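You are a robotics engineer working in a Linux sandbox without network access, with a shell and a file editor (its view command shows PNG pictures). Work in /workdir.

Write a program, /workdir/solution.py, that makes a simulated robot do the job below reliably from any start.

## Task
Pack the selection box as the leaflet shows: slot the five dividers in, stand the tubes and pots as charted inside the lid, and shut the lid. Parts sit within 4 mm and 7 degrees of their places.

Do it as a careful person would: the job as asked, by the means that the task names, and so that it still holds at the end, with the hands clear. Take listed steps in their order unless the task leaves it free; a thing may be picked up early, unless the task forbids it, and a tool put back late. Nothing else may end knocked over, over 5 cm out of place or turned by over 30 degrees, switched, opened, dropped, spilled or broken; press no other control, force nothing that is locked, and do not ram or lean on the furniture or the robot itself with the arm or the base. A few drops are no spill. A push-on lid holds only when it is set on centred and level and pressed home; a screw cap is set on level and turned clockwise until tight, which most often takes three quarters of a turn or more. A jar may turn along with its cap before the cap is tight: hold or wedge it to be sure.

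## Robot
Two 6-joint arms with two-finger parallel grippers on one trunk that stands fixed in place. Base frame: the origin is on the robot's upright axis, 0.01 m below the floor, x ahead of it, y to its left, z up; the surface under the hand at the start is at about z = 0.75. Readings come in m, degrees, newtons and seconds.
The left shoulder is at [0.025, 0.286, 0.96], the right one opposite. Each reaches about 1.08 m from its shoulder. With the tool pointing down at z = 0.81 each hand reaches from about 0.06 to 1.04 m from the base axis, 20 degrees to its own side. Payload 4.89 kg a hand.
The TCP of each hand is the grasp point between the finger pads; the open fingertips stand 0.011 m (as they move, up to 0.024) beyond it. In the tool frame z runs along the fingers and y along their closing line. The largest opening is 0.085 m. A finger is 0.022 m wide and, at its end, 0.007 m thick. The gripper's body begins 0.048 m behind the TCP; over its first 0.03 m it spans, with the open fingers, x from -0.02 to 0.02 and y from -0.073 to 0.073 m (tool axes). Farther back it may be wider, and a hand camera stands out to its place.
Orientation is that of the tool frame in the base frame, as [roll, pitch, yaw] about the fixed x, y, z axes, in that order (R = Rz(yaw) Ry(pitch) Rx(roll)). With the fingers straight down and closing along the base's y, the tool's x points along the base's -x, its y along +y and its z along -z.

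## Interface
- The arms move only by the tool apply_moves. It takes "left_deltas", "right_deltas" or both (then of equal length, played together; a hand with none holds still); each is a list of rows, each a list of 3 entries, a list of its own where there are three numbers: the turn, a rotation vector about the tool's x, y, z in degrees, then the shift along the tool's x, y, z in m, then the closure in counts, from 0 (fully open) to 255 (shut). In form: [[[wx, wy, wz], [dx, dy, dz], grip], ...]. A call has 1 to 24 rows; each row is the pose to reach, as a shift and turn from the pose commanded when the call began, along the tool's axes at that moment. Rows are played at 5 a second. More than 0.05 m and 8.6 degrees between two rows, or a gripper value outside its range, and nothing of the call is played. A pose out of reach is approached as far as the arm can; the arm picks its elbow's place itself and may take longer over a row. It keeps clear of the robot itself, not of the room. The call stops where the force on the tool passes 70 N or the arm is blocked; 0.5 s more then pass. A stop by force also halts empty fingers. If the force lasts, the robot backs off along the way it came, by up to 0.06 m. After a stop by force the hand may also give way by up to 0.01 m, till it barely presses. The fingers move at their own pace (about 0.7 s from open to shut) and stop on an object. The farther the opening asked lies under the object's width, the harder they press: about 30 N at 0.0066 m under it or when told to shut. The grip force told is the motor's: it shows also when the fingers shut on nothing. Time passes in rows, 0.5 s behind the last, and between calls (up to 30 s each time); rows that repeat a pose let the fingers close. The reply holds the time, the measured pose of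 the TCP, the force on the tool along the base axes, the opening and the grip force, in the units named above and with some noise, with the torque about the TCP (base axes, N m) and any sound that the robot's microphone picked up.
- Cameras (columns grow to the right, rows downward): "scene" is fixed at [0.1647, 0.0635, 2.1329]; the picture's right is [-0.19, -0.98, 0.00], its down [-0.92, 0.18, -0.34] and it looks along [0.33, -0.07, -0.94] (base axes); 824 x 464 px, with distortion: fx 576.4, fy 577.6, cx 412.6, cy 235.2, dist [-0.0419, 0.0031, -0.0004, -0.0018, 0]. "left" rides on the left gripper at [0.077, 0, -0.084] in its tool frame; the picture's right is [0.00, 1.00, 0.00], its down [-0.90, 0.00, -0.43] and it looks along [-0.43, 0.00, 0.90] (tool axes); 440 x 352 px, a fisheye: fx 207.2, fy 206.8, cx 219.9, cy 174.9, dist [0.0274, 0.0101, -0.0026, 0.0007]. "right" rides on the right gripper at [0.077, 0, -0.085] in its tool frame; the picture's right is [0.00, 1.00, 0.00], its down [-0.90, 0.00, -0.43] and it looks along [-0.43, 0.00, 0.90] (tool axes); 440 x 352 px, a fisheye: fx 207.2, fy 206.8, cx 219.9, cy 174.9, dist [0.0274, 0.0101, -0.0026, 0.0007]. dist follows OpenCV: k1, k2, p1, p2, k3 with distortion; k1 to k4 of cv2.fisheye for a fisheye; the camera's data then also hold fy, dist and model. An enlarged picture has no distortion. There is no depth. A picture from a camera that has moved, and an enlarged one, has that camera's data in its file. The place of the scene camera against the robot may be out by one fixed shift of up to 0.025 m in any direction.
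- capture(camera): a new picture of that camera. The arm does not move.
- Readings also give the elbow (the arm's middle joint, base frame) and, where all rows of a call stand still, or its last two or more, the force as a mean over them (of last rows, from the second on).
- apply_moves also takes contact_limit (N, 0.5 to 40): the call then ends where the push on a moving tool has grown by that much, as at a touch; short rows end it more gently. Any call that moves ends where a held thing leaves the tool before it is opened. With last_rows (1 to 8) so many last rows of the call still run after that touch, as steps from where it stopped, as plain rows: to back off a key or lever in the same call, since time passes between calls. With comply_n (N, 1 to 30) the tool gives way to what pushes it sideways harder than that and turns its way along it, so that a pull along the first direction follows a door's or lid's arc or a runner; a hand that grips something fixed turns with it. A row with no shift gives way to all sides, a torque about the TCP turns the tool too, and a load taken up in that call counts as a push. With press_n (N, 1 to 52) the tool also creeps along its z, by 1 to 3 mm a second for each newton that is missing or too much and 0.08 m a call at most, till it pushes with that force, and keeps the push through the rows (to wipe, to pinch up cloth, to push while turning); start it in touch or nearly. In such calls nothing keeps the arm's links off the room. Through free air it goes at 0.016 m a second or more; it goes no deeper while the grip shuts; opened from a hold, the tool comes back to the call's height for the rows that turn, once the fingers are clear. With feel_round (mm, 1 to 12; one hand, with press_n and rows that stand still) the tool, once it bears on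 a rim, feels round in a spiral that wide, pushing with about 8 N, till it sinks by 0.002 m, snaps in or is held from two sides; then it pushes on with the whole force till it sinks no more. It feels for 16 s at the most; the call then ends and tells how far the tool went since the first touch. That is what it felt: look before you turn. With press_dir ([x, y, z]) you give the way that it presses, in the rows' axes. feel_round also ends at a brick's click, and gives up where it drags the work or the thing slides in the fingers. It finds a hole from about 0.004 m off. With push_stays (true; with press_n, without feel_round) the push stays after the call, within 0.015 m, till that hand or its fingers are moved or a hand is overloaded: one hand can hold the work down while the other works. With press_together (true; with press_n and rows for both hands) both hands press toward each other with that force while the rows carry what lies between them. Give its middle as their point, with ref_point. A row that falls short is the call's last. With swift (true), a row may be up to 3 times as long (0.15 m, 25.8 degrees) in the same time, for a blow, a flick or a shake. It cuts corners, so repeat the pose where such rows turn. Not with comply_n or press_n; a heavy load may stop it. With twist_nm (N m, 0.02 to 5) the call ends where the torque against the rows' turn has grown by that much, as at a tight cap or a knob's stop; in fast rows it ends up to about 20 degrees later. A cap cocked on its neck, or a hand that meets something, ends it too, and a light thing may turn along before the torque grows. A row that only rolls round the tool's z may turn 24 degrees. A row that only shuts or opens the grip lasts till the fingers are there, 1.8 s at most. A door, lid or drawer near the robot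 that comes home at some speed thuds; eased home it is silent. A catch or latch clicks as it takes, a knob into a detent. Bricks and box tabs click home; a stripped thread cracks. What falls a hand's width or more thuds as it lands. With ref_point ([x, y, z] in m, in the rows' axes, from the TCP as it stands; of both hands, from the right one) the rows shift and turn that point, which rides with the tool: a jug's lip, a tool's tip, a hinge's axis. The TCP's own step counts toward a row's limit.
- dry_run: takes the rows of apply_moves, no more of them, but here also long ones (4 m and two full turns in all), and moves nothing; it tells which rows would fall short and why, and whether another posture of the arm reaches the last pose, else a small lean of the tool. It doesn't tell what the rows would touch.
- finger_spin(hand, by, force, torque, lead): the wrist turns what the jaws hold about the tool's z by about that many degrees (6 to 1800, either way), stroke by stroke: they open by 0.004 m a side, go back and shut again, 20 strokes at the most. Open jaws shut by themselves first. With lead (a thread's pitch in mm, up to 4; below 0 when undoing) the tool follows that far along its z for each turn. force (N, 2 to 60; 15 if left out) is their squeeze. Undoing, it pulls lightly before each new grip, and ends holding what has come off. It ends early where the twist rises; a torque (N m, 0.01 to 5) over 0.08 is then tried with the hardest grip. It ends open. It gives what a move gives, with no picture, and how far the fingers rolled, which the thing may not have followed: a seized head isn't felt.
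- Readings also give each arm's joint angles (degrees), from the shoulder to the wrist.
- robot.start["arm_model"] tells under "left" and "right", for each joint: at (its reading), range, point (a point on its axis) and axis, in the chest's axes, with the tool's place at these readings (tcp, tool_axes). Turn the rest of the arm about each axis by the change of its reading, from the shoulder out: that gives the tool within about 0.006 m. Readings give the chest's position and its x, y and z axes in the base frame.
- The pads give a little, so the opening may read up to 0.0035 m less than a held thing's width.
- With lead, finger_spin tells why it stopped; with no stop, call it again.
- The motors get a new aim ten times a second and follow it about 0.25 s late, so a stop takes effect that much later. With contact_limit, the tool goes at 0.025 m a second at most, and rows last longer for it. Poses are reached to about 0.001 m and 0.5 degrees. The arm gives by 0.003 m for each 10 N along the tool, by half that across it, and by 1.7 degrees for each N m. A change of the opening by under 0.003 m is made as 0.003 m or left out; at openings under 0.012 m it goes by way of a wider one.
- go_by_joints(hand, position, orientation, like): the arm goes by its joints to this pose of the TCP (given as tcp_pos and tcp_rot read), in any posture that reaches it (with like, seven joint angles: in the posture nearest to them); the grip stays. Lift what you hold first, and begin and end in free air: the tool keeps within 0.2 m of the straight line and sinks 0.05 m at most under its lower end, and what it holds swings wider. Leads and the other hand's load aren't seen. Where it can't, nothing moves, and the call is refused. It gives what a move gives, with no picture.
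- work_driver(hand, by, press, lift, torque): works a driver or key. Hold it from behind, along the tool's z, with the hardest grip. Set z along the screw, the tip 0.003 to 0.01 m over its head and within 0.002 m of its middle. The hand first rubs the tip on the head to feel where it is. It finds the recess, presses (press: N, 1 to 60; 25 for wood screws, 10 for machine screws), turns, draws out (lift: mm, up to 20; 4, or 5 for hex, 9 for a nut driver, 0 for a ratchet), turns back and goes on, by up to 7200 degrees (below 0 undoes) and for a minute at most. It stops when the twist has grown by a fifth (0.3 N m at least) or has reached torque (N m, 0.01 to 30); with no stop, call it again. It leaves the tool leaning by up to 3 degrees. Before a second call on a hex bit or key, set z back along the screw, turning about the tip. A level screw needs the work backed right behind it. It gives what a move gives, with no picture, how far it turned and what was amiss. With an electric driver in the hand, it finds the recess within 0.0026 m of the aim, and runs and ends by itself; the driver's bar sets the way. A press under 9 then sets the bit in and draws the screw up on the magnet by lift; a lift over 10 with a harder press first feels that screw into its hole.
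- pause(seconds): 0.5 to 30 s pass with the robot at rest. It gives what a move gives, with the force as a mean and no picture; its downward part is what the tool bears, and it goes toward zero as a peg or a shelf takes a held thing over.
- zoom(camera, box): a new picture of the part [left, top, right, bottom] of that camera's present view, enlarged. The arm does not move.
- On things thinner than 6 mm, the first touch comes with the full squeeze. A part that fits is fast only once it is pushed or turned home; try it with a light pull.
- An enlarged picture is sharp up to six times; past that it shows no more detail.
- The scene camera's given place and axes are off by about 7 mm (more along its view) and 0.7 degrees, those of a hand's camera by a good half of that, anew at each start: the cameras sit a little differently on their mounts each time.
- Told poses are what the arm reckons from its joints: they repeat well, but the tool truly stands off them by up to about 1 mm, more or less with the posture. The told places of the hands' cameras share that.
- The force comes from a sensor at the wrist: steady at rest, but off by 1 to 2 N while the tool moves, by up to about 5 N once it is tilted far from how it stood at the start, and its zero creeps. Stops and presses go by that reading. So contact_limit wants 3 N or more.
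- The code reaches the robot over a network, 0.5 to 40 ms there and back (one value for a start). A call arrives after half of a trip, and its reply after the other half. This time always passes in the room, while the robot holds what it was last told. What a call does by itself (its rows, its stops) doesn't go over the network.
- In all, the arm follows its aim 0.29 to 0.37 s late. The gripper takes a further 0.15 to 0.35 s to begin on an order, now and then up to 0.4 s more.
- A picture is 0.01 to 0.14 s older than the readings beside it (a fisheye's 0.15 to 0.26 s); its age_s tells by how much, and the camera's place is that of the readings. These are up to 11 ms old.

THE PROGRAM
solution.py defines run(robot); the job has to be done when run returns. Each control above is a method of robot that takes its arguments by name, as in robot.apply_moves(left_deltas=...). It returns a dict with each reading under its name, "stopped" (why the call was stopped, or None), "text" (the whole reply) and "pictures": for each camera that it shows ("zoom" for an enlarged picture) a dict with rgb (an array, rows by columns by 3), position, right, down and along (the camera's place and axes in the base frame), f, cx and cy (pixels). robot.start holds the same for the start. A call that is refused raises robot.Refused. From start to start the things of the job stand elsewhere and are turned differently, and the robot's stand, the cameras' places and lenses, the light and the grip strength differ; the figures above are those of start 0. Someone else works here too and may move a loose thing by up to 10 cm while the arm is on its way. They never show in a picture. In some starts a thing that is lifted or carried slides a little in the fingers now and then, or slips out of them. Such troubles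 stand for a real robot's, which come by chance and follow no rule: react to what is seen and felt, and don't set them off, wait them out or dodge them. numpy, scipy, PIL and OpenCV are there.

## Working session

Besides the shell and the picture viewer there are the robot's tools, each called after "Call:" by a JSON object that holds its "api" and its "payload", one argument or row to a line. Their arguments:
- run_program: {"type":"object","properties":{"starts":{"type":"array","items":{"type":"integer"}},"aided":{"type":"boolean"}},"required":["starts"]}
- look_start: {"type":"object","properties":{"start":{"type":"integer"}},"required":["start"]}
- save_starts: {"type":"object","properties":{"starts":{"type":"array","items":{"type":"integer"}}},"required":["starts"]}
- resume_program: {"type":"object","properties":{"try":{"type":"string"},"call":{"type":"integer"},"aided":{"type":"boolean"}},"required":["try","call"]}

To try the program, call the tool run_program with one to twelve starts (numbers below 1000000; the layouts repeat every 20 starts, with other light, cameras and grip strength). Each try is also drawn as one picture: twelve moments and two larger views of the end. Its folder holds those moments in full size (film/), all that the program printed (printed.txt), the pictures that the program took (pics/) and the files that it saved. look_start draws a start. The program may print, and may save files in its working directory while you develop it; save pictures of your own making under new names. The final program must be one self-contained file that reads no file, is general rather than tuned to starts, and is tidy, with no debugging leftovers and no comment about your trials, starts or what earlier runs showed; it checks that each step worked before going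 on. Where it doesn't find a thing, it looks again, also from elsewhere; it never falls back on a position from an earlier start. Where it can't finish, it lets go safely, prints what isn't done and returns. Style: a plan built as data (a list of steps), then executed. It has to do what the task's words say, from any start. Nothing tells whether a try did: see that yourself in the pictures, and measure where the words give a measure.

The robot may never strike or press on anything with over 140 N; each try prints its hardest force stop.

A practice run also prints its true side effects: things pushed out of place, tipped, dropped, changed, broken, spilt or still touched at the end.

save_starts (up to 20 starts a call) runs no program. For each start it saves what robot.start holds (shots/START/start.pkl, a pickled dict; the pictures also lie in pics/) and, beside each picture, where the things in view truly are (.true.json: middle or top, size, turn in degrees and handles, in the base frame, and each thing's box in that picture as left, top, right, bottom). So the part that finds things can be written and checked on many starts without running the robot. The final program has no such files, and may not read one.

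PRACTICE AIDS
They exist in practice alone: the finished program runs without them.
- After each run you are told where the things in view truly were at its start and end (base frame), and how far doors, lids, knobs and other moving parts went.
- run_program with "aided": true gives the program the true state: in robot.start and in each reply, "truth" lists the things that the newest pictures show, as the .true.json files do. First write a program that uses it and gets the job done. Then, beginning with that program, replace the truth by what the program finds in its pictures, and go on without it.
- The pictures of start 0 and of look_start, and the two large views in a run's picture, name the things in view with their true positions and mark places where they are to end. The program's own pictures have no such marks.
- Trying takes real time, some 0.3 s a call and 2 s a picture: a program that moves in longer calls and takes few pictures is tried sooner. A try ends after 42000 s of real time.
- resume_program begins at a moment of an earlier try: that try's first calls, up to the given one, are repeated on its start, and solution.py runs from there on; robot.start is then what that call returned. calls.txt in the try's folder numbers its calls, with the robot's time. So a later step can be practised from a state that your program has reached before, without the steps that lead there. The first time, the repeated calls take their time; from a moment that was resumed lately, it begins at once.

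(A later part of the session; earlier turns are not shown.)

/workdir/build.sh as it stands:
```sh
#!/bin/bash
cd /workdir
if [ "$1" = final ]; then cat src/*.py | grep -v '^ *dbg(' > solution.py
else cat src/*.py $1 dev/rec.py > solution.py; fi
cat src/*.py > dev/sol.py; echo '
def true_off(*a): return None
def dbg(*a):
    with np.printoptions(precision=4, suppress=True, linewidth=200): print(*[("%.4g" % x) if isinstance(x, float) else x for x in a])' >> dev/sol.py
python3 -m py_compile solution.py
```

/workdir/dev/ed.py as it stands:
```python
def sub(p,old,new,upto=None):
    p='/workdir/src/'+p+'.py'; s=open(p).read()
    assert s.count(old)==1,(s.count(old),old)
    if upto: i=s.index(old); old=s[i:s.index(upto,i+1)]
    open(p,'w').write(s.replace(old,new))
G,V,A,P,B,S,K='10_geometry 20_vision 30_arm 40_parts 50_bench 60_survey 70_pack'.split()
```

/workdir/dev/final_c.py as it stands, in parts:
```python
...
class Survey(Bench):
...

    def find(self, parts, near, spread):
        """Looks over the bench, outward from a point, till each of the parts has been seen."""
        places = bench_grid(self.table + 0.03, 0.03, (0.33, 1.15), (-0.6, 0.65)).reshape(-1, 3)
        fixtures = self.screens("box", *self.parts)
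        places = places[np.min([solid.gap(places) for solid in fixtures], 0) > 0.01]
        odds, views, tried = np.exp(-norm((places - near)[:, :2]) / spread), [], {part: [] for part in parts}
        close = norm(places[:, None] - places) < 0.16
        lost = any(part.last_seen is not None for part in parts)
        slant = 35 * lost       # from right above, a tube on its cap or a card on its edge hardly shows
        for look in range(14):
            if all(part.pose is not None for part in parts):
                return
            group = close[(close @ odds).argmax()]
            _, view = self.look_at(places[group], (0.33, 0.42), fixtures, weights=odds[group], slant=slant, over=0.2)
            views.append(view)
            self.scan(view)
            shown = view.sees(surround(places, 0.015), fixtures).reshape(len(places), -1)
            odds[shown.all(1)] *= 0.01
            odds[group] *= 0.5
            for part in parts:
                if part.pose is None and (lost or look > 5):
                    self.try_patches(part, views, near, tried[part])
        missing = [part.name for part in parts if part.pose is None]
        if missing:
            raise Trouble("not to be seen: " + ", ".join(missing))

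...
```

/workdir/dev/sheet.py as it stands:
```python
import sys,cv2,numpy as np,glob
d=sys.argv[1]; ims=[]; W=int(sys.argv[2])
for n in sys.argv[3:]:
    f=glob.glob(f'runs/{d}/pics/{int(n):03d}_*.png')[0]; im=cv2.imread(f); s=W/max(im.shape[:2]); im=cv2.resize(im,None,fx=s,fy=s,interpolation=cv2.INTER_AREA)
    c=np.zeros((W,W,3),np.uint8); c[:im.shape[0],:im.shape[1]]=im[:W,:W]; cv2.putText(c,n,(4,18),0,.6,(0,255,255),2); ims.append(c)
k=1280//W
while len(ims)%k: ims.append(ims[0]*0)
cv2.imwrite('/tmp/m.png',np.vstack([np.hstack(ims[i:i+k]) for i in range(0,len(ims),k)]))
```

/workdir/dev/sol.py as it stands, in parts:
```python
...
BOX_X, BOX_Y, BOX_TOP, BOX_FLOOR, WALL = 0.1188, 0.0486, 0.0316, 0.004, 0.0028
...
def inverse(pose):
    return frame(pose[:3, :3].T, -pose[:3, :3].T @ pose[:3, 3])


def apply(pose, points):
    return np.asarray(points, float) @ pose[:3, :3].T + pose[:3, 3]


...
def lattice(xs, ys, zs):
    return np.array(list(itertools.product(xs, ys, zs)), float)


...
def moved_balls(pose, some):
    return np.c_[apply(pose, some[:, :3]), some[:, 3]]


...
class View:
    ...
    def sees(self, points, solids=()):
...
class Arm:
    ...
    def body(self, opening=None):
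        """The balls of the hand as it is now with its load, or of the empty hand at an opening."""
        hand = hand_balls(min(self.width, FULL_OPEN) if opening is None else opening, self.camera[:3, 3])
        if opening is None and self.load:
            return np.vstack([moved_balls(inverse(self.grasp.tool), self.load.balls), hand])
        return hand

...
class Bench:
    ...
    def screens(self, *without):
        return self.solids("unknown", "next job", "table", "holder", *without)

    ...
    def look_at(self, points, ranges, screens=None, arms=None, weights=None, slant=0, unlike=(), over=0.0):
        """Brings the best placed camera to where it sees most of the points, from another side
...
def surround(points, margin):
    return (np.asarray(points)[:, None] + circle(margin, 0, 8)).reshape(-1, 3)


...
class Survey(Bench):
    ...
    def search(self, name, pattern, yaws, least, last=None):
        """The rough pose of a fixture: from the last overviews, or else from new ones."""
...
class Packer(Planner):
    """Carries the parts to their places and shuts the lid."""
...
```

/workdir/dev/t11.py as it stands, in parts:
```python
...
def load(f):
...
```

View /tmp/m.png

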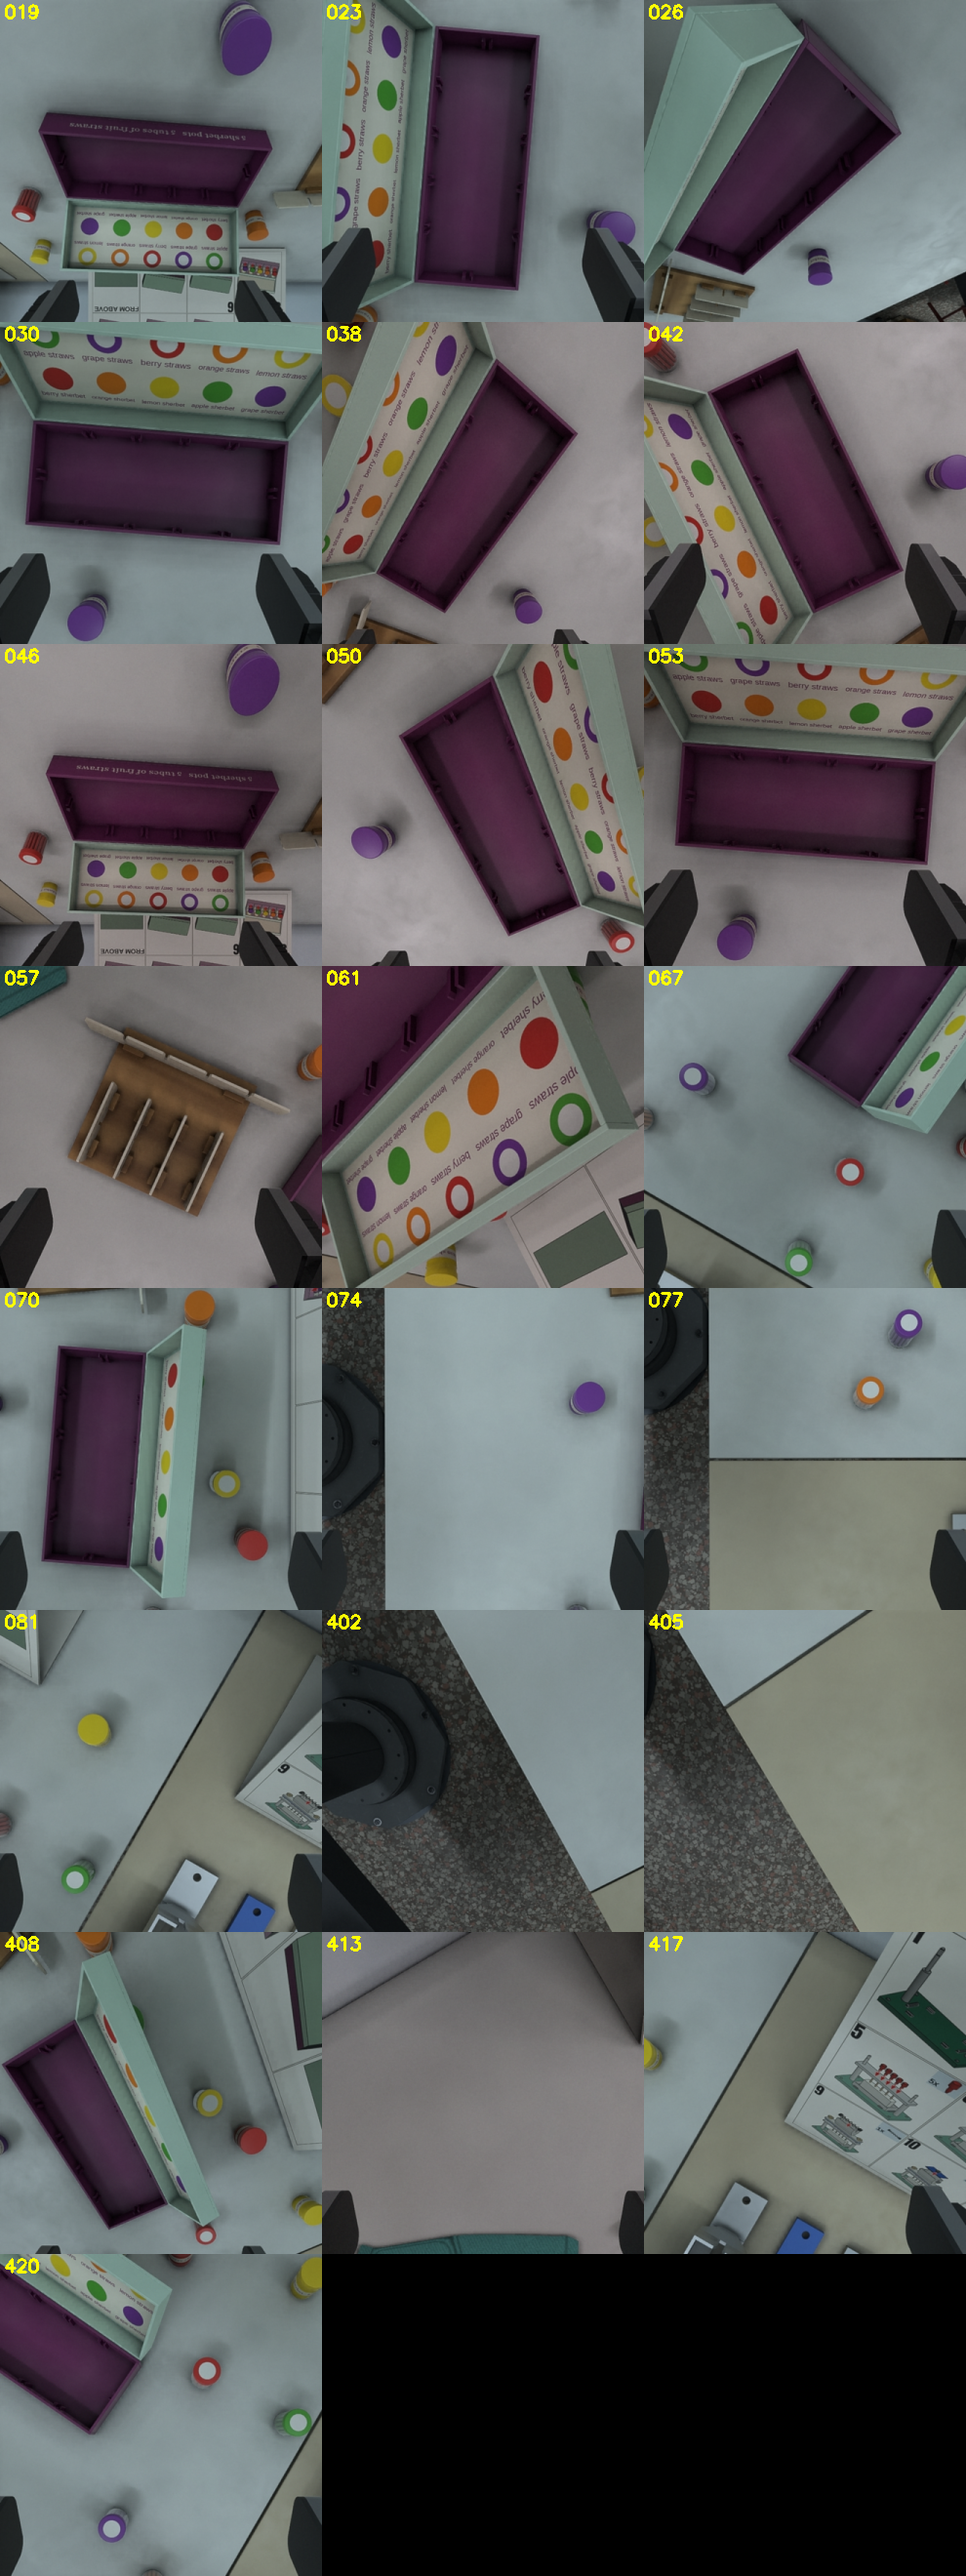

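```bash
cd /workdir && N=$(ls runs/049_start221/pics/*zoom.png | xargs -n1 basename | cut -d_ -f1 | sort -n); B=$(echo "$N" | sed -n '122,129p'); echo $B; python3 dev/sheet.py 049_start221 300 $B; python3 -c "
import json,numpy as np,glob
for s in range(20):
    th={}
    for f in glob.glob(f'shots/{s}/pics/*.true.json'):
        for t in json.load(open(f))['things']: th[t['name']+str(t['centre'])]=t
    b=[t for t in th.values() if t['name']=='selection box'][0]
    a=np.radians(b['yaw']); R=np.array([[np.cos(a),np.sin(a)],[-np.sin(a),np.cos(a)]])
    sw=[t for t in th.values() if 'pot' in t['name'] or 'tube' in t['name']]
    o=[(t['name'],np.round(R@(np.array(t['centre'][:2])-b['centre'][:2]),3).tolist()) for t in sw]
    print(s,b['centre'],b['yaw'],len(sw),[x for x in o if abs(x[1][0])<0.14 and 0<x[1][1]<0.15])
"; grep -n "^LID_\|^BOX_\|^WALL" src/*.py; sed -n 1,150p src/60_survey.py; cat dev/rec.py | head -60; ls dev
```

```text
449 452 457 462 466 471 478 480
0 [0.678, 0.041, 0.766] -65.0 10 []
1 [0.779, -0.068, 0.765] -94.0 9 [('yellow straw tube', [0.019, 0.147])]
2 [0.653, 0.06, 0.761] -79.0 9 []
3 [0.627, -0.108, 0.757] 3.0 10 []
4 [0.497, 0.032, 0.766] -1.0 10 []
5 [0.588, 0.039, 0.747] -57.0 10 [('green sherbet pot', [0.114, 0.105])]
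6 [0.622, 0.041, 0.762] 95.0 10 []
7 [0.741, 0.078, 0.754] -76.0 10 [('orange sherbet pot', [0.052, 0.121])]
8 [0.715, 0.085, 0.749] 53.0 10 []
9 [0.753, -0.045, 0.747] -87.0 10 []
10 [0.569, 0.047, 0.765] -171.0 10 [('orange sherbet pot', [0.082, 0.146]), ('green sherbet pot', [-0.031, 0.123])]
11 [0.773, 0.111, 0.747] -90.0 9 [('yellow sherbet pot', [0.126, 0.125])]
12 [0.701, 0.163, 0.764] -83.0 10 [('red straw tube', [-0.068, 0.124])]
13 [0.81, -0.246, 0.753] 83.0 10 [('orange sherbet pot', [0.043, 0.124]), ('yellow sherbet pot', [-0.123, 0.137])]
14 [0.649, -0.015, 0.75] -3.0 10 []
15 [0.773, -0.093, 0.754] 82.0 10 [('purple sherbet pot', [-0.082, 0.12])]
16 [0.708, 0.041, 0.761] 98.0 10 [('orange straw tube', [0.044, 0.143]), ('orange sherbet pot', [-0.121, 0.146])]
17 [0.626, 0.074, 0.758] -79.0 9 []
18 [0.723, 0.232, 0.754] -82.0 9 []
19 [0.635, -0.1, 0.759] -92.0 8 []
src/10_geometry.py:17:BOX_X, BOX_Y, BOX_TOP, BOX_FLOOR, WALL = 0.1188, 0.0486, 0.0316, 0.004, 0.0028
src/10_geometry.py:19:LID_DEPTH, LID_OPEN = 0.0215, 112.5
src/20_vision.py:319:BOX_PATTERN = [(is_plum, 0.02, island(BOX_X, BOX_Y, 0.03)),
src/20_vision.py:328:BOX_SHAPE = Shape(lattice((-BOX_X, BOX_X), (-BOX_Y, BOX_Y), (0, BOX_TOP)), (is_plum,),
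src/20_vision.py:330:LID_SHAPE = Shape(lattice((-BOX_X, BOX_X), (-2 * BOX_Y, 0), (0, LID_DEPTH)), (is_mint,))
src/70_pack.py:11:BOX_GIVE = 0.04     # how far the light box may be eased aside by its lid where there is no other way


# ---------------------------------------------------------------- finding things

class Survey(Bench):
    """Finds the things and keeps track of them."""

    def __init__(self, robot):
        super().__init__(robot)
        self.chart = {}
        self.overviews = [View(p, white_gains(p["rgb"])) for p in robot.start["pictures"].values()]

    def overview(self, arm, x, y):
        self.go(arm, shift(x, y, self.table + 0.36) @ pointing(0))
        return arm.picture()

    def search(self, name, pattern, yaws, least, last=None):
        """The rough pose of a fixture: from the last overviews, or else from new ones."""
        stands = [(arm, x, y * arm.side) for x, y in ((0.55, 0.1), (0.7, 0.3)) for arm in self.arms]
        while True:
            if self.overviews:
                pose, score = spot(self.overviews, pattern, self.table, yaws, last)
                dbg('search', name, pose[:2, 3], yaw_of(pose), score)
                if score > least:
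                    return pose
            if not stands:
                raise Trouble(f"the {name} is not to be seen")
            self.overviews = [self.overview(*stands.pop(0))]

    def fit_box(self, views, reach, height_error=0.0, mount_freedom=(0,) * 6, contents=()):
        freedom = (reach / 2, reach / 2, height_error, 0, 0, 200 * reach)
        fit = fit_outline(views, [BOX_SHAPE, *contents], self.box, freedom, reach,
                          self.screens("box", *self.dividers), mount_freedom=mount_freedom)
        dbg('fit_box', apply(inverse(self.box), fit.pose[:3, 3]) * 1e3, wrap(yaw_of(fit.pose) - yaw_of(self.box)), fit.share, fit.count)
        return fit

    def measure_lid(self, view):
        """Updates how far the lid stands open, if the view shows it: a touch may have swung it."""
        fit = fit_outline([view], [LID_SHAPE], self.lid(self.lid_angle), (0, 0, 0, 5, 0, 0), 0.025)
        swing = inverse(self.box) @ fit.pose
        dbg('lid', math.degrees(math.atan2(swing[1, 2], swing[2, 2])), fit.share, fit.count)
        if fit.share > 0.4 and fit.count > 20:
            self.lid_angle = math.degrees(math.atan2(swing[1, 2], swing[2, 2]))

    def whiten(self, arm, view):
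        """Balances the hand's camera on the grey bench around the box."""
        around = apply(self.box, lattice(np.linspace(-0.16, 0.16, 33), np.linspace(-0.09, 0.09, 19), [0]))
        shade = Solid(self.box, (-0.135, -0.065, -0.01), (0.135, 0.09, BOX_TOP))
        around = around[view.sees(around, [self.lid_solid(self.lid_angle), shade])]
        if len(around) > 20:
            arm.gains = arm.gains * view.whiten(around)

    def box_points(self):
        return apply(self.box, lattice(np.linspace(-BOX_X, BOX_X, 5), (-BOX_Y, 0, BOX_Y - 0.006), [BOX_TOP]))

    def find_leaflet(self):
        yaws = range(-44, 45, 2)
        rough = self.search("leaflet", LEAFLET_PATTERN, yaws[::2], 0.45)
        points = apply(rough @ turn("y", LEAFLET_LEAN), lattice([0], np.linspace(-0.27, 0.27, 7), (-0.03, 0.1, 0.22)))
        _, view = self.look_at(points, (0.42, 0.5, 0.58), slant=30)
        pose, score = spot([view], LEAFLET_PATTERN, self.table, yaws)
        dbg('leaflet', pose[:2, 3], yaw_of(pose), score)
        if score < 0.45:
            self.overviews = []
            raise Trouble("the leaflet is not where it seemed to be")
        self.leaflet = pose

    def find_box(self):
        """Finds the box near its last place, or else wherever it is."""
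        if self.box is None or not self.look_for_box(self.box):
            least = 0.35 if self.box is None else 0.1       # a filled box shows less of its colour
            if not self.look_for_box(self.search("box", BOX_PATTERN, range(0, 360, 4), least, self.box)):
                raise Trouble("the box is not where it seemed to be")

    def look_for_box(self, guess):
        """Measures the box's place if it is within some centimetres of the guess; returns whether it is."""
        last, fits = self.box, []
        self.set_box(guess)
        arm, view = self.look_at(surround(self.box_points(), 0.015), (0.33, 0.4), self.screens("box", *self.parts))
        self.whiten(arm, view)
        for offset in ((0, 0), (-0.04, 0), (0.04, 0), (0, -0.04)):
            self.set_box(guess @ shift(*offset))
            self.set_box(self.fit_box([view], 0.03, 0.015 * (last is None)).pose)
            fits.append(self.fit_box([view], 0.008, 0.015 * (last is None)))
        fit = max(fits, key=lambda one: one.share * one.count)
        if fit.share < 0.65:
            self.set_box(last)
            self.overviews = []
            return False
        self.set_box(fit.pose)
        self.table = self.box[2, 3]
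        self.measure_lid(view)
        return True

    def track_box(self, view):
        """Brings the box's place up to date from a close view, with a wider look if it has moved."""
        grid = [Shape(apply(one.place, one.shapes[0].corners), (is_pale,), (0, BOX_TOP))
                for one in self.dividers if all(other.packed for other in self.dividers)]
        for looked in (False, True):
            fit = self.fit_box([view], 0.005, contents=grid)
            if fit.share > (0.42 if grid else 0.7) and distance(fit.pose, self.box) < 0.004:
                self.set_box(fit.pose)
                return
            if not looked:
                dbg('BOX MOVED?')
                self.find_box()

    def calibrate(self, arm):
        """Finds how a hand's camera truly sits, from unlike views of the box."""
        views, used = [], []
        options = [(pose, seen.mean() - slant / 400) for pose, slant, seen
                   in self.viewpoints(arm, self.box_points(), (0.28, 0.36), self.screens("box"))]
        for _ in range(5):
            pose, _ = max(options, key=lambda option: 150 * option[1] + min(
                [angle(option[0], p) + 60 * norm(option[0][:3, 2] - p[:3, 2]) for p in used], default=0))
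            used.append(pose)
        headings = arm.posture(used + [arm.aim])[1]
        order = np.argsort(headings[:-1])
        for k in order if headings[-1] < headings[:-1].mean() else order[::-1]:
            self.go(arm, used[k])
            views.append(arm.picture(surround(apply(self.box, BOX_SHAPE.corners), 0.025)))
            self.whiten(arm, views[-1])
        fit = self.fit_box(views, 0.016, 0.01, (0.004,) * 3 + (0.5,) * 3)
        dbg('mount', fit.remount[:3, 3] * 1e3, Rotation.from_matrix(fit.remount[:3, :3]).as_rotvec(degrees=True), 'box', fit.pose[:3, 3], yaw_of(fit.pose))
        if fit.share < 0.6:
            self.find_box()
            raise Trouble("the views of the box do not agree")
        level = shift(z=self.table - fit.pose[2, 3] if self.other(arm).calibrated else 0.0)
        arm.correct(fit.remount, level)
        self.set_box(level @ fit.pose)
        self.table = self.box[2, 3]
        for view in views:
            view.pose = level @ view.pose
            self.scan(view)

    def read_chart(self):
        """Reads which sweet goes where: rings are tubes and discs are pots."""
        cells = list(itertools.product((1, -1), range(-2, 3)))
        marks = np.array([(0.045 * column, -0.0535 - 0.0208 * row, LID_DEPTH - WALL) for row, column in cells])
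        lid = self.lid(self.lid_angle)
        rim = [Solid(lid, (-BOX_X, y, 0), (BOX_X, y + WALL, LID_DEPTH)) for y in (-2 * BOX_Y, -WALL)]
        rim.append(Solid(lid, (-BOX_X, -2 * BOX_Y, LID_DEPTH), (BOX_X, 0, LID_DEPTH + 0.01)))
        rim += [Solid(lid, (x, -2 * BOX_Y, 0), (x + WALL, 0, LID_DEPTH)) for x in (-BOX_X, BOX_X - WALL)]
        _, view = self.look_at(apply(lid, surround(marks, 0.01)), (0.28, 0.36), screens=rim, slant=50)
        for cell, mark in zip(cells, marks):
            ring, middle = (view.colours(apply(lid, mark + circle(r, 0))) for r in (0.01, 0.002))
            colour = max(IS_COLOUR, key=lambda name: IS_COLOUR[name](ring).mean())
            self.chart[cell] = ("pot" if IS_COLOUR[colour](middle).mean() > 0.5 else "tube", colour)
            dbg('chart', cell, self.chart[cell], IS_COLOUR[colour](ring).mean(), IS_COLOUR[colour](middle).mean())
        if set(self.chart.values()) != set(self.sweets):


import pickle as _pickle, traceback as _tb, time as _time
class _Rec:
    def __init__(s, robot):
        s._r = robot; s.start = robot.start; s.Refused = robot.Refused; s.log = [('start', {}, robot.start)]
    def __getattr__(s, name):
        f = getattr(s._r, name)
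        def call(**kw):
            r = f(**kw)
            q = dict(r); q['pictures'] = {c: {k: v for k, v in p.items() if k != 'rgb'} for c, p in r.get('pictures', {}).items()}
            s.log.append((name, kw, q))
            extra = {k: v for k, v in r.items() if 'sound' in k or 'heard' in k}
            if r.get('stopped') or extra: dbg('   !', name, (r.get('stopped') or '')[:90], extra)
            return r
        return call
_LOG = []
_REC = [None]
def dbg(*a):
    with np.printoptions(precision=4, suppress=True, linewidth=200):
        _LOG.append('[%d] ' % (len(_REC[0].log) - 1) + ' '.join(('%.4g' % x) if isinstance(x, float) else str(x) for x in a))
_run = run
def run(robot):
    rec = _REC[0] = _Rec(robot); t = _time.process_time()
    try:
        _run(rec)
    except Exception:
        print(_tb.format_exc()[-900:]); dbg(_tb.format_exc())
    finally:
        dbg('cpu', _time.process_time() - t)
        _pickle.dump(rec.log, open('rec.pkl', 'wb')); _pickle.dump(_SNAP, open('snap.pkl', 'wb')); open('log.txt', 'w').write('\n'.join(_LOG) + '\n')
def true_off(part, pose):
    w = part.name.split()
    T = [t for t in (_REC[0].log[-1][2].get('truth') or []) if w[0] in t['name'] and w[1] in t['name']]
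    if not T: return None
    off = [(apply(inverse(pose), t['centre']) - (0, 0, part.height / 2)) * 1e3 for t in T]
    k = int(np.argmin([norm(o) for o in off]))
    return '%s tilt %s' % (np.round(off[k], 1), T[k].get('tilt'))
_pi = Survey.pose_in
def _pose_in(s, views, part, near):
    n = len(_REC[0].log) - 1
    _pickle.dump(dict(views=[{k: (np.clip(x, 0, 255).astype(np.uint8) if k == 'rgb' else x) for k, x in v.__dict__.items() if k != 'smooth'} for v in views], part=s.parts.index(part), near=near, box=s.box, holder=s.holder, leaflet=s.leaflet, table=s.table, poses=[p.pose for p in s.parts], truth=[r[2].get('truth') for r in _REC[0].log[-12:] if r[2].get('pictures')]), open('locate%d.pkl' % n, 'wb'))
    return _pi(s, views, part, near)
Survey.pose_in = _pose_in
import sys as _sys
_SNAP = {}; _pic = Arm.picture; _PK = []; _in = Packer.__init__
def _init(s, r): _in(s, r); _PK.append(s)
Packer.__init__ = _init
def _picture(s, *a, **k):
    v = _pic(s, *a, **k); p = _PK[0]
    _SNAP[len(_REC[0].log) - 1] = dict(arm=s.name, gains=s.gains, mount=s.mount, level=s.level, landmarks=p.landmarks, screen=v.screen, box=p.box, holder=p.holder, leaflet=p.leaflet, table=p.table, poses=[x.pose for x in p.parts], packed=[x.packed for x in p.parts], places=[x.place for x in p.parts], load=s.load and p.parts.index(s.load), grasp=s.load and dict(s.grasp.__dict__), pose=s.pose, caller=[_sys._getframe(j).f_code.co_name for j in (1, 2)])
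    return v
Arm.picture = _picture
_smooth.py
base0.py
calls.py
chk.py
e1.py
e2.py
e3.py
e4.py
e5.py
e6.py
e7.py
e9.py
ed.py
ev.py
final_a.py
final_b.py
final_c.py
mkresume.py
rec.py
replay.py
sheet.py
sol.py
src_b
src_c
t1.py
t10.py
t11.py
t12.py
t13.py
t14.py
t15.py
t16.py
t17.py
t2.py
t3.py
t4.py
t5.py
t6.py
t7.py
t8.py
t9.py
views.py
vis0.py
x0.pkl
x_005_start20.pkl
x_005_start40.pkl
```

View /tmp/m.png

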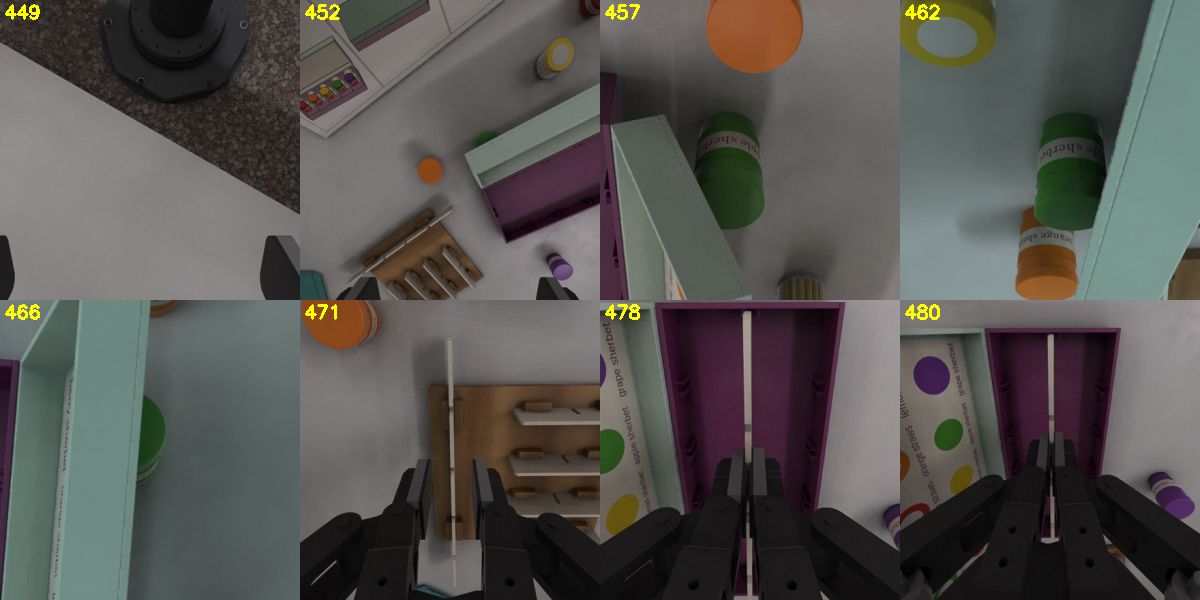

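```bash
cd /workdir && cat > dev/t18.py <<'E'
import sys,glob,pickle,re,os,types,numpy as np
sys.path.insert(0,'dev')
from sol import *
snaps={}
for f in sorted(glob.glob('runs/0[34]*_start*/snap.pkl')):
    s=int(re.search(r'start(\d+)',f).group(1)); snaps.setdefault(s%20,[]).append(f)
for L in range(20):
    sn=None
    for f in snaps[L][::-1]:
        S=pickle.load(open(f,'rb'))
        c=[v for v in S.values() if 'read_chart' in v['caller']]
        if c: sn=c[0]; break
    r=types.SimpleNamespace(start=pickle.load(open(f'shots/{L}/start.pkl','rb')),Refused=Exception)
    p=Packer(r); p.box,p.leaflet,p.holder,p.table=sn['box'],sn['leaflet'],sn['holder'],sn['table']
    fixtures=p.screens('box',*p.parts)
    def go(arm,pose): arm.aim=pose
    p.go=go
    import copy
    def pic(arm):
        def f(points=None):
            v=copy.copy(arm.lens); v.pose=arm.aim@arm.camera; v.screen=moved_balls(arm.aim,arm.body()[:-1]); return v
        return f
    for a in p.arms: a.picture=pic(a)
    pts=apply(p.box,lattice(np.linspace(-0.1,0.1,7),BOX_Y+np.array((0.035,0.05,0.065)),[0.04]))
    test=apply(p.box,lattice(np.linspace(-0.1,0.1,11),[BOX_Y+0.048],[0.0435]))
    views=[];out=[];cov=np.zeros(len(test),bool)
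    for k in range(2):
        a,v=p.look_at(pts,(0.33,0.42),fixtures,slant=50,unlike=views,over=0.2); views.append(v)
        sh=v.sees(surround(test,0.014),fixtures).reshape(len(test),-1).all(1); cov|=sh
        out.append((a.name,np.round(apply(inverse(p.box),v.eye),2).tolist(),round(v.sees(pts,fixtures).mean(),2),round(sh.mean(),2)))
    print(L,out,round(cov.mean(),2))
E
./build.sh final; python3 dev/t18.py | sed 's/np.float64//g'
```

```text
0 [('left', [-0.2, 0.19, 0.28], (1.0), (1.0)), ('left', [0.05, 0.21, 0.35], (1.0), (1.0))] 1.0
1 [('right', [0.35, 0.13, 0.27], (0.71), (0.09)), ('right', [0.35, 0.13, 0.27], (0.71), (0.09))] 0.09
2 [('left', [-0.35, 0.17, 0.27], (1.0), (1.0)), ('left', [-0.05, 0.24, 0.34], (1.0), (1.0))] 1.0
3 [('left', [-0.19, 0.22, 0.28], (1.0), (1.0)), ('left', [0.02, 0.45, 0.27], (1.0), (1.0))] 1.0
4 [('left', [-0.19, 0.2, 0.29], (1.0), (1.0)), ('left', [-0.01, 0.45, 0.27], (1.0), (1.0))] 1.0
5 [('left', [-0.19, 0.22, 0.28], (1.0), (1.0)), ('left', [0.08, 0.22, 0.34], (1.0), (1.0))] 1.0
6 [('left', [0.02, 0.31, 0.29], (1.0), (1.0)), ('left', [-0.29, 0.3, 0.27], (1.0), (1.0))] 1.0
7 [('left', [-0.34, 0.18, 0.27], (1.0), (1.0)), ('left', [-0.09, 0.18, 0.35], (1.0), (0.0))] 1.0
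8 [('left', [-0.13, 0.27, 0.29], (1.0), (1.0)), ('left', [0.14, 0.42, 0.27], (1.0), (1.0))] 1.0
9 [('right', [-0.02, 0.14, 0.37], (0.67), (0.0)), ('left', [-0.35, 0.12, 0.27], (0.52), (0.09))] 0.09
10 [('right', [0.27, 0.2, 0.35], (1.0), (1.0)), ('right', [0.06, 0.45, 0.27], (1.0), (1.0))] 1.0
11 [('left', [0.02, 0.14, 0.37], (0.67), (0.0)), ('right', [0.35, 0.1, 0.27], (0.48), (0.0))] 0.0
12 [('left', [-0.17, 0.23, 0.29], (1.0), (1.0)), ('left', [0.07, 0.2, 0.35], (1.0), (1.0))] 1.0
13 [('right', [-0.03, 0.31, 0.29], (1.0), (1.0)), ('left', [0.28, 0.31, 0.27], (1.0), (1.0))] 1.0
14 [('left', [-0.2, 0.2, 0.28], (1.0), (1.0)), ('left', [-0.02, 0.45, 0.27], (1.0), (1.0))] 1.0
15 [('right', [-0.03, 0.31, 0.29], (1.0), (1.0)), ('left', [0.28, 0.31, 0.27], (1.0), (1.0))] 1.0
16 [('right', [0.03, 0.31, 0.29], (1.0), (1.0)), ('right', [0.33, 0.23, 0.27], (1.0), (1.0))] 1.0
17 [('left', [-0.35, 0.17, 0.27], (1.0), (1.0)), ('left', [-0.07, 0.3, 0.29], (1.0), (1.0))] 1.0
18 [('left', [-0.17, 0.23, 0.29], (1.0), (1.0)), ('left', [0.08, 0.2, 0.35], (1.0), (1.0))] 1.0
19 [('left', [-0.2, 0.21, 0.28], (1.0), (1.0)), ('right', [0.24, 0.25, 0.35], (1.0), (1.0))] 1.0
```

```bash
cd /workdir && python3 - <<'E'
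s=open('dev/t18.py').read()
i=s.index("    pts=apply")
s=s[:i]+'''    test=apply(p.box,lattice(np.linspace(-0.1,0.1,11),[BOX_Y+0.048],[0.0435]))
    out=[];cov=np.zeros(len(test))
    for end in (-1,1):
        pts=apply(p.box,lattice(end*np.linspace(0,0.1,4),BOX_Y+np.linspace(0.03,0.06,7),[0.044]))
        a,v=p.look_at(pts,(0.24,0.33),fixtures,slant=50,over=0.12)
        sh=v.sees(surround(test,0.014),fixtures).reshape(len(test),-1).mean(1); cov=np.maximum(cov,sh)
        out.append((a.name,np.round(apply(inverse(p.box),v.eye),2).tolist(),np.round(apply(inverse(p.box),a.aim[:3,3]),2).tolist(),round(v.sees(pts,fixtures).mean(),2)))
    print(L,out,round(cov.min(),2),round(cov.mean(),2))
'''
open('dev/t18.py','w').write(s)
E
python3 dev/t18.py | sed 's/np.float64//g'; grep -n "CLUTTER_RIGHT" src/10_geometry.py
```

```text
0 [('left', [-0.25, 0.19, 0.29], [-0.15, 0.14, 0.26], (1.0)), ('left', [-0.2, 0.21, 0.22], [-0.1, 0.16, 0.2], (1.0))] 1.0 1.0
1 [('right', [0.23, 0.12, 0.22], [0.11, 0.11, 0.2], (0.29)), ('right', [0.09, 0.17, 0.27], [0.06, 0.1, 0.18], (1.0))] 1.0 1.0
2 [('left', [-0.17, 0.2, 0.22], [-0.09, 0.13, 0.19], (1.0)), ('left', [-0.12, 0.24, 0.29], [-0.04, 0.17, 0.26], (1.0))] 1.0 1.0
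3 [('left', [-0.24, 0.22, 0.29], [-0.15, 0.16, 0.26], (1.0)), ('left', [-0.18, 0.24, 0.22], [-0.09, 0.18, 0.2], (1.0))] 1.0 1.0
4 [('left', [-0.19, 0.17, 0.22], [-0.1, 0.12, 0.19], (1.0)), ('left', [-0.15, 0.2, 0.29], [-0.05, 0.15, 0.26], (1.0))] 1.0 1.0
5 [('left', [-0.24, 0.22, 0.29], [-0.15, 0.16, 0.26], (1.0)), ('left', [-0.18, 0.24, 0.22], [-0.09, 0.18, 0.2], (1.0))] 1.0 1.0
6 [('left', [-0.04, 0.25, 0.23], [-0.05, 0.15, 0.17], (1.0)), ('left', [0.06, 0.25, 0.23], [0.05, 0.15, 0.17], (1.0))] 1.0 1.0
7 [('left', [-0.32, 0.16, 0.22], [-0.21, 0.13, 0.2], (1.0)), ('left', [-0.22, 0.16, 0.22], [-0.11, 0.13, 0.2], (1.0))] 1.0 1.0
8 [('left', [-0.18, 0.26, 0.3], [-0.12, 0.18, 0.24], (1.0)), ('left', [-0.08, 0.26, 0.3], [-0.02, 0.18, 0.24], (1.0))] 1.0 1.0
9 [('left', [-0.13, 0.14, 0.27], [-0.06, 0.1, 0.18], (0.57)), ('right', [0.1, 0.17, 0.27], [0.06, 0.1, 0.18], (1.0))] 0.62 0.94
10 [('right', [0.21, 0.19, 0.22], [0.1, 0.15, 0.2], (1.0)), ('right', [0.2, 0.15, 0.22], [0.1, 0.11, 0.2], (1.0))] 1.0 1.0
11 [('left', [-0.09, 0.17, 0.27], [-0.06, 0.11, 0.18], (1.0)), ('left', [-0.03, 0.14, 0.27], [0.04, 0.1, 0.18], (0.57))] 0.62 0.92
12 [('left', [-0.18, 0.19, 0.22], [-0.09, 0.12, 0.19], (1.0)), ('left', [-0.08, 0.19, 0.22], [0.01, 0.12, 0.19], (1.0))] 1.0 1.0
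13 [('right', [-0.08, 0.3, 0.3], [-0.06, 0.21, 0.24], (1.0)), ('right', [0.02, 0.3, 0.3], [0.04, 0.21, 0.24], (1.0))] 1.0 1.0
14 [('left', [-0.25, 0.2, 0.29], [-0.15, 0.15, 0.26], (1.0)), ('left', [-0.2, 0.22, 0.22], [-0.1, 0.17, 0.2], (1.0))] 1.0 1.0
15 [('right', [-0.08, 0.3, 0.3], [-0.06, 0.21, 0.24], (1.0)), ('right', [0.02, 0.3, 0.3], [0.04, 0.21, 0.24], (1.0))] 1.0 1.0
16 [('right', [-0.02, 0.3, 0.3], [-0.03, 0.2, 0.24], (1.0)), ('right', [0.08, 0.3, 0.3], [0.07, 0.2, 0.24], (1.0))] 1.0 1.0
17 [('left', [-0.22, 0.24, 0.29], [-0.14, 0.17, 0.26], (1.0)), ('left', [-0.16, 0.28, 0.22], [-0.08, 0.2, 0.2], (1.0))] 1.0 1.0
18 [('left', [-0.18, 0.2, 0.22], [-0.09, 0.13, 0.19], (1.0)), ('left', [-0.08, 0.2, 0.22], [0.01, 0.13, 0.19], (1.0))] 1.0 1.0
19 [('left', [-0.25, 0.2, 0.29], [-0.15, 0.15, 0.26], (1.0)), ('left', [-0.19, 0.22, 0.22], [-0.1, 0.17, 0.2], (1.0))] 1.0 1.0
32:CLUTTER_RIGHT, CLUTTER_LEFT = 0.1, 0.025    # the heights of other jobs' things: machine parts, and cloth
```

```bash
cd /workdir && python3 - <<'E'
import sys; sys.path.insert(0,'dev')
from ed import *
sub(S,'''    def find(self, parts, near, spread):
''','''    def look_under_lid(self, end):
        """A view along the back of the open lid, at one end: what stands there does not show from above."""
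        points = apply(self.box, lattice(end * np.linspace(0, 0.1, 4), BOX_Y + np.linspace(0.03, 0.06, 7), [0.044]))
        return self.look_at(points, (0.24, 0.33), self.screens("box", *self.parts), slant=50, over=0.16)[1]

    def find(self, parts, near, spread):
''')
sub(S,'''        for look in range(14):
''','''        for look in range(16):
''')
sub(S,'''            group = close[(close @ odds).argmax()]
            _, view = self.look_at(places[group], (0.33, 0.42), fixtures, weights=odds[group], slant=slant, over=0.2)
''','''            if look in (6, 7):
                view = self.look_under_lid((-1) ** look)
            else:
                some = close[(close @ odds).argmax()]
                _, view = self.look_at(places[some], (0.33, 0.42), fixtures, weights=odds[some], slant=slant, over=0.2)
                odds[some] *= 0.5
''')
sub(S,'''            odds[group] *= 0.5
''','')
E
./build.sh final; awk 'length>120' solution.py | wc -l; diff solution.py dev/final_c.py; python3 -m pyflakes solution.py 2>&1 | head
```

```text
0
1411,1415d1410
<     def look_under_lid(self, end):
<         """A view along the back of the open lid, at one end: what stands there does not show from above."""
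<         points = apply(self.box, lattice(end * np.linspace(0, 0.1, 4), BOX_Y + np.linspace(0.03, 0.06, 7), [0.044]))
<         return self.look_at(points, (0.24, 0.33), self.screens("box", *self.parts), slant=50, over=0.16)[1]
< 
1425c1420
<         for look in range(16):
---
>         for look in range(14):
1428,1433c1423,1424
<             if look in (6, 7):
<                 view = self.look_under_lid((-1) ** look)
<             else:
<                 some = close[(close @ odds).argmax()]
<                 _, view = self.look_at(places[some], (0.33, 0.42), fixtures, weights=odds[some], slant=slant, over=0.2)
<                 odds[some] *= 0.5
---
>             group = close[(close @ odds).argmax()]
>             _, view = self.look_at(places[group], (0.33, 0.42), fixtures, weights=odds[group], slant=slant, over=0.2)
1437a1429
>             odds[group] *= 0.5
python3.13: No module named pyflakes
```

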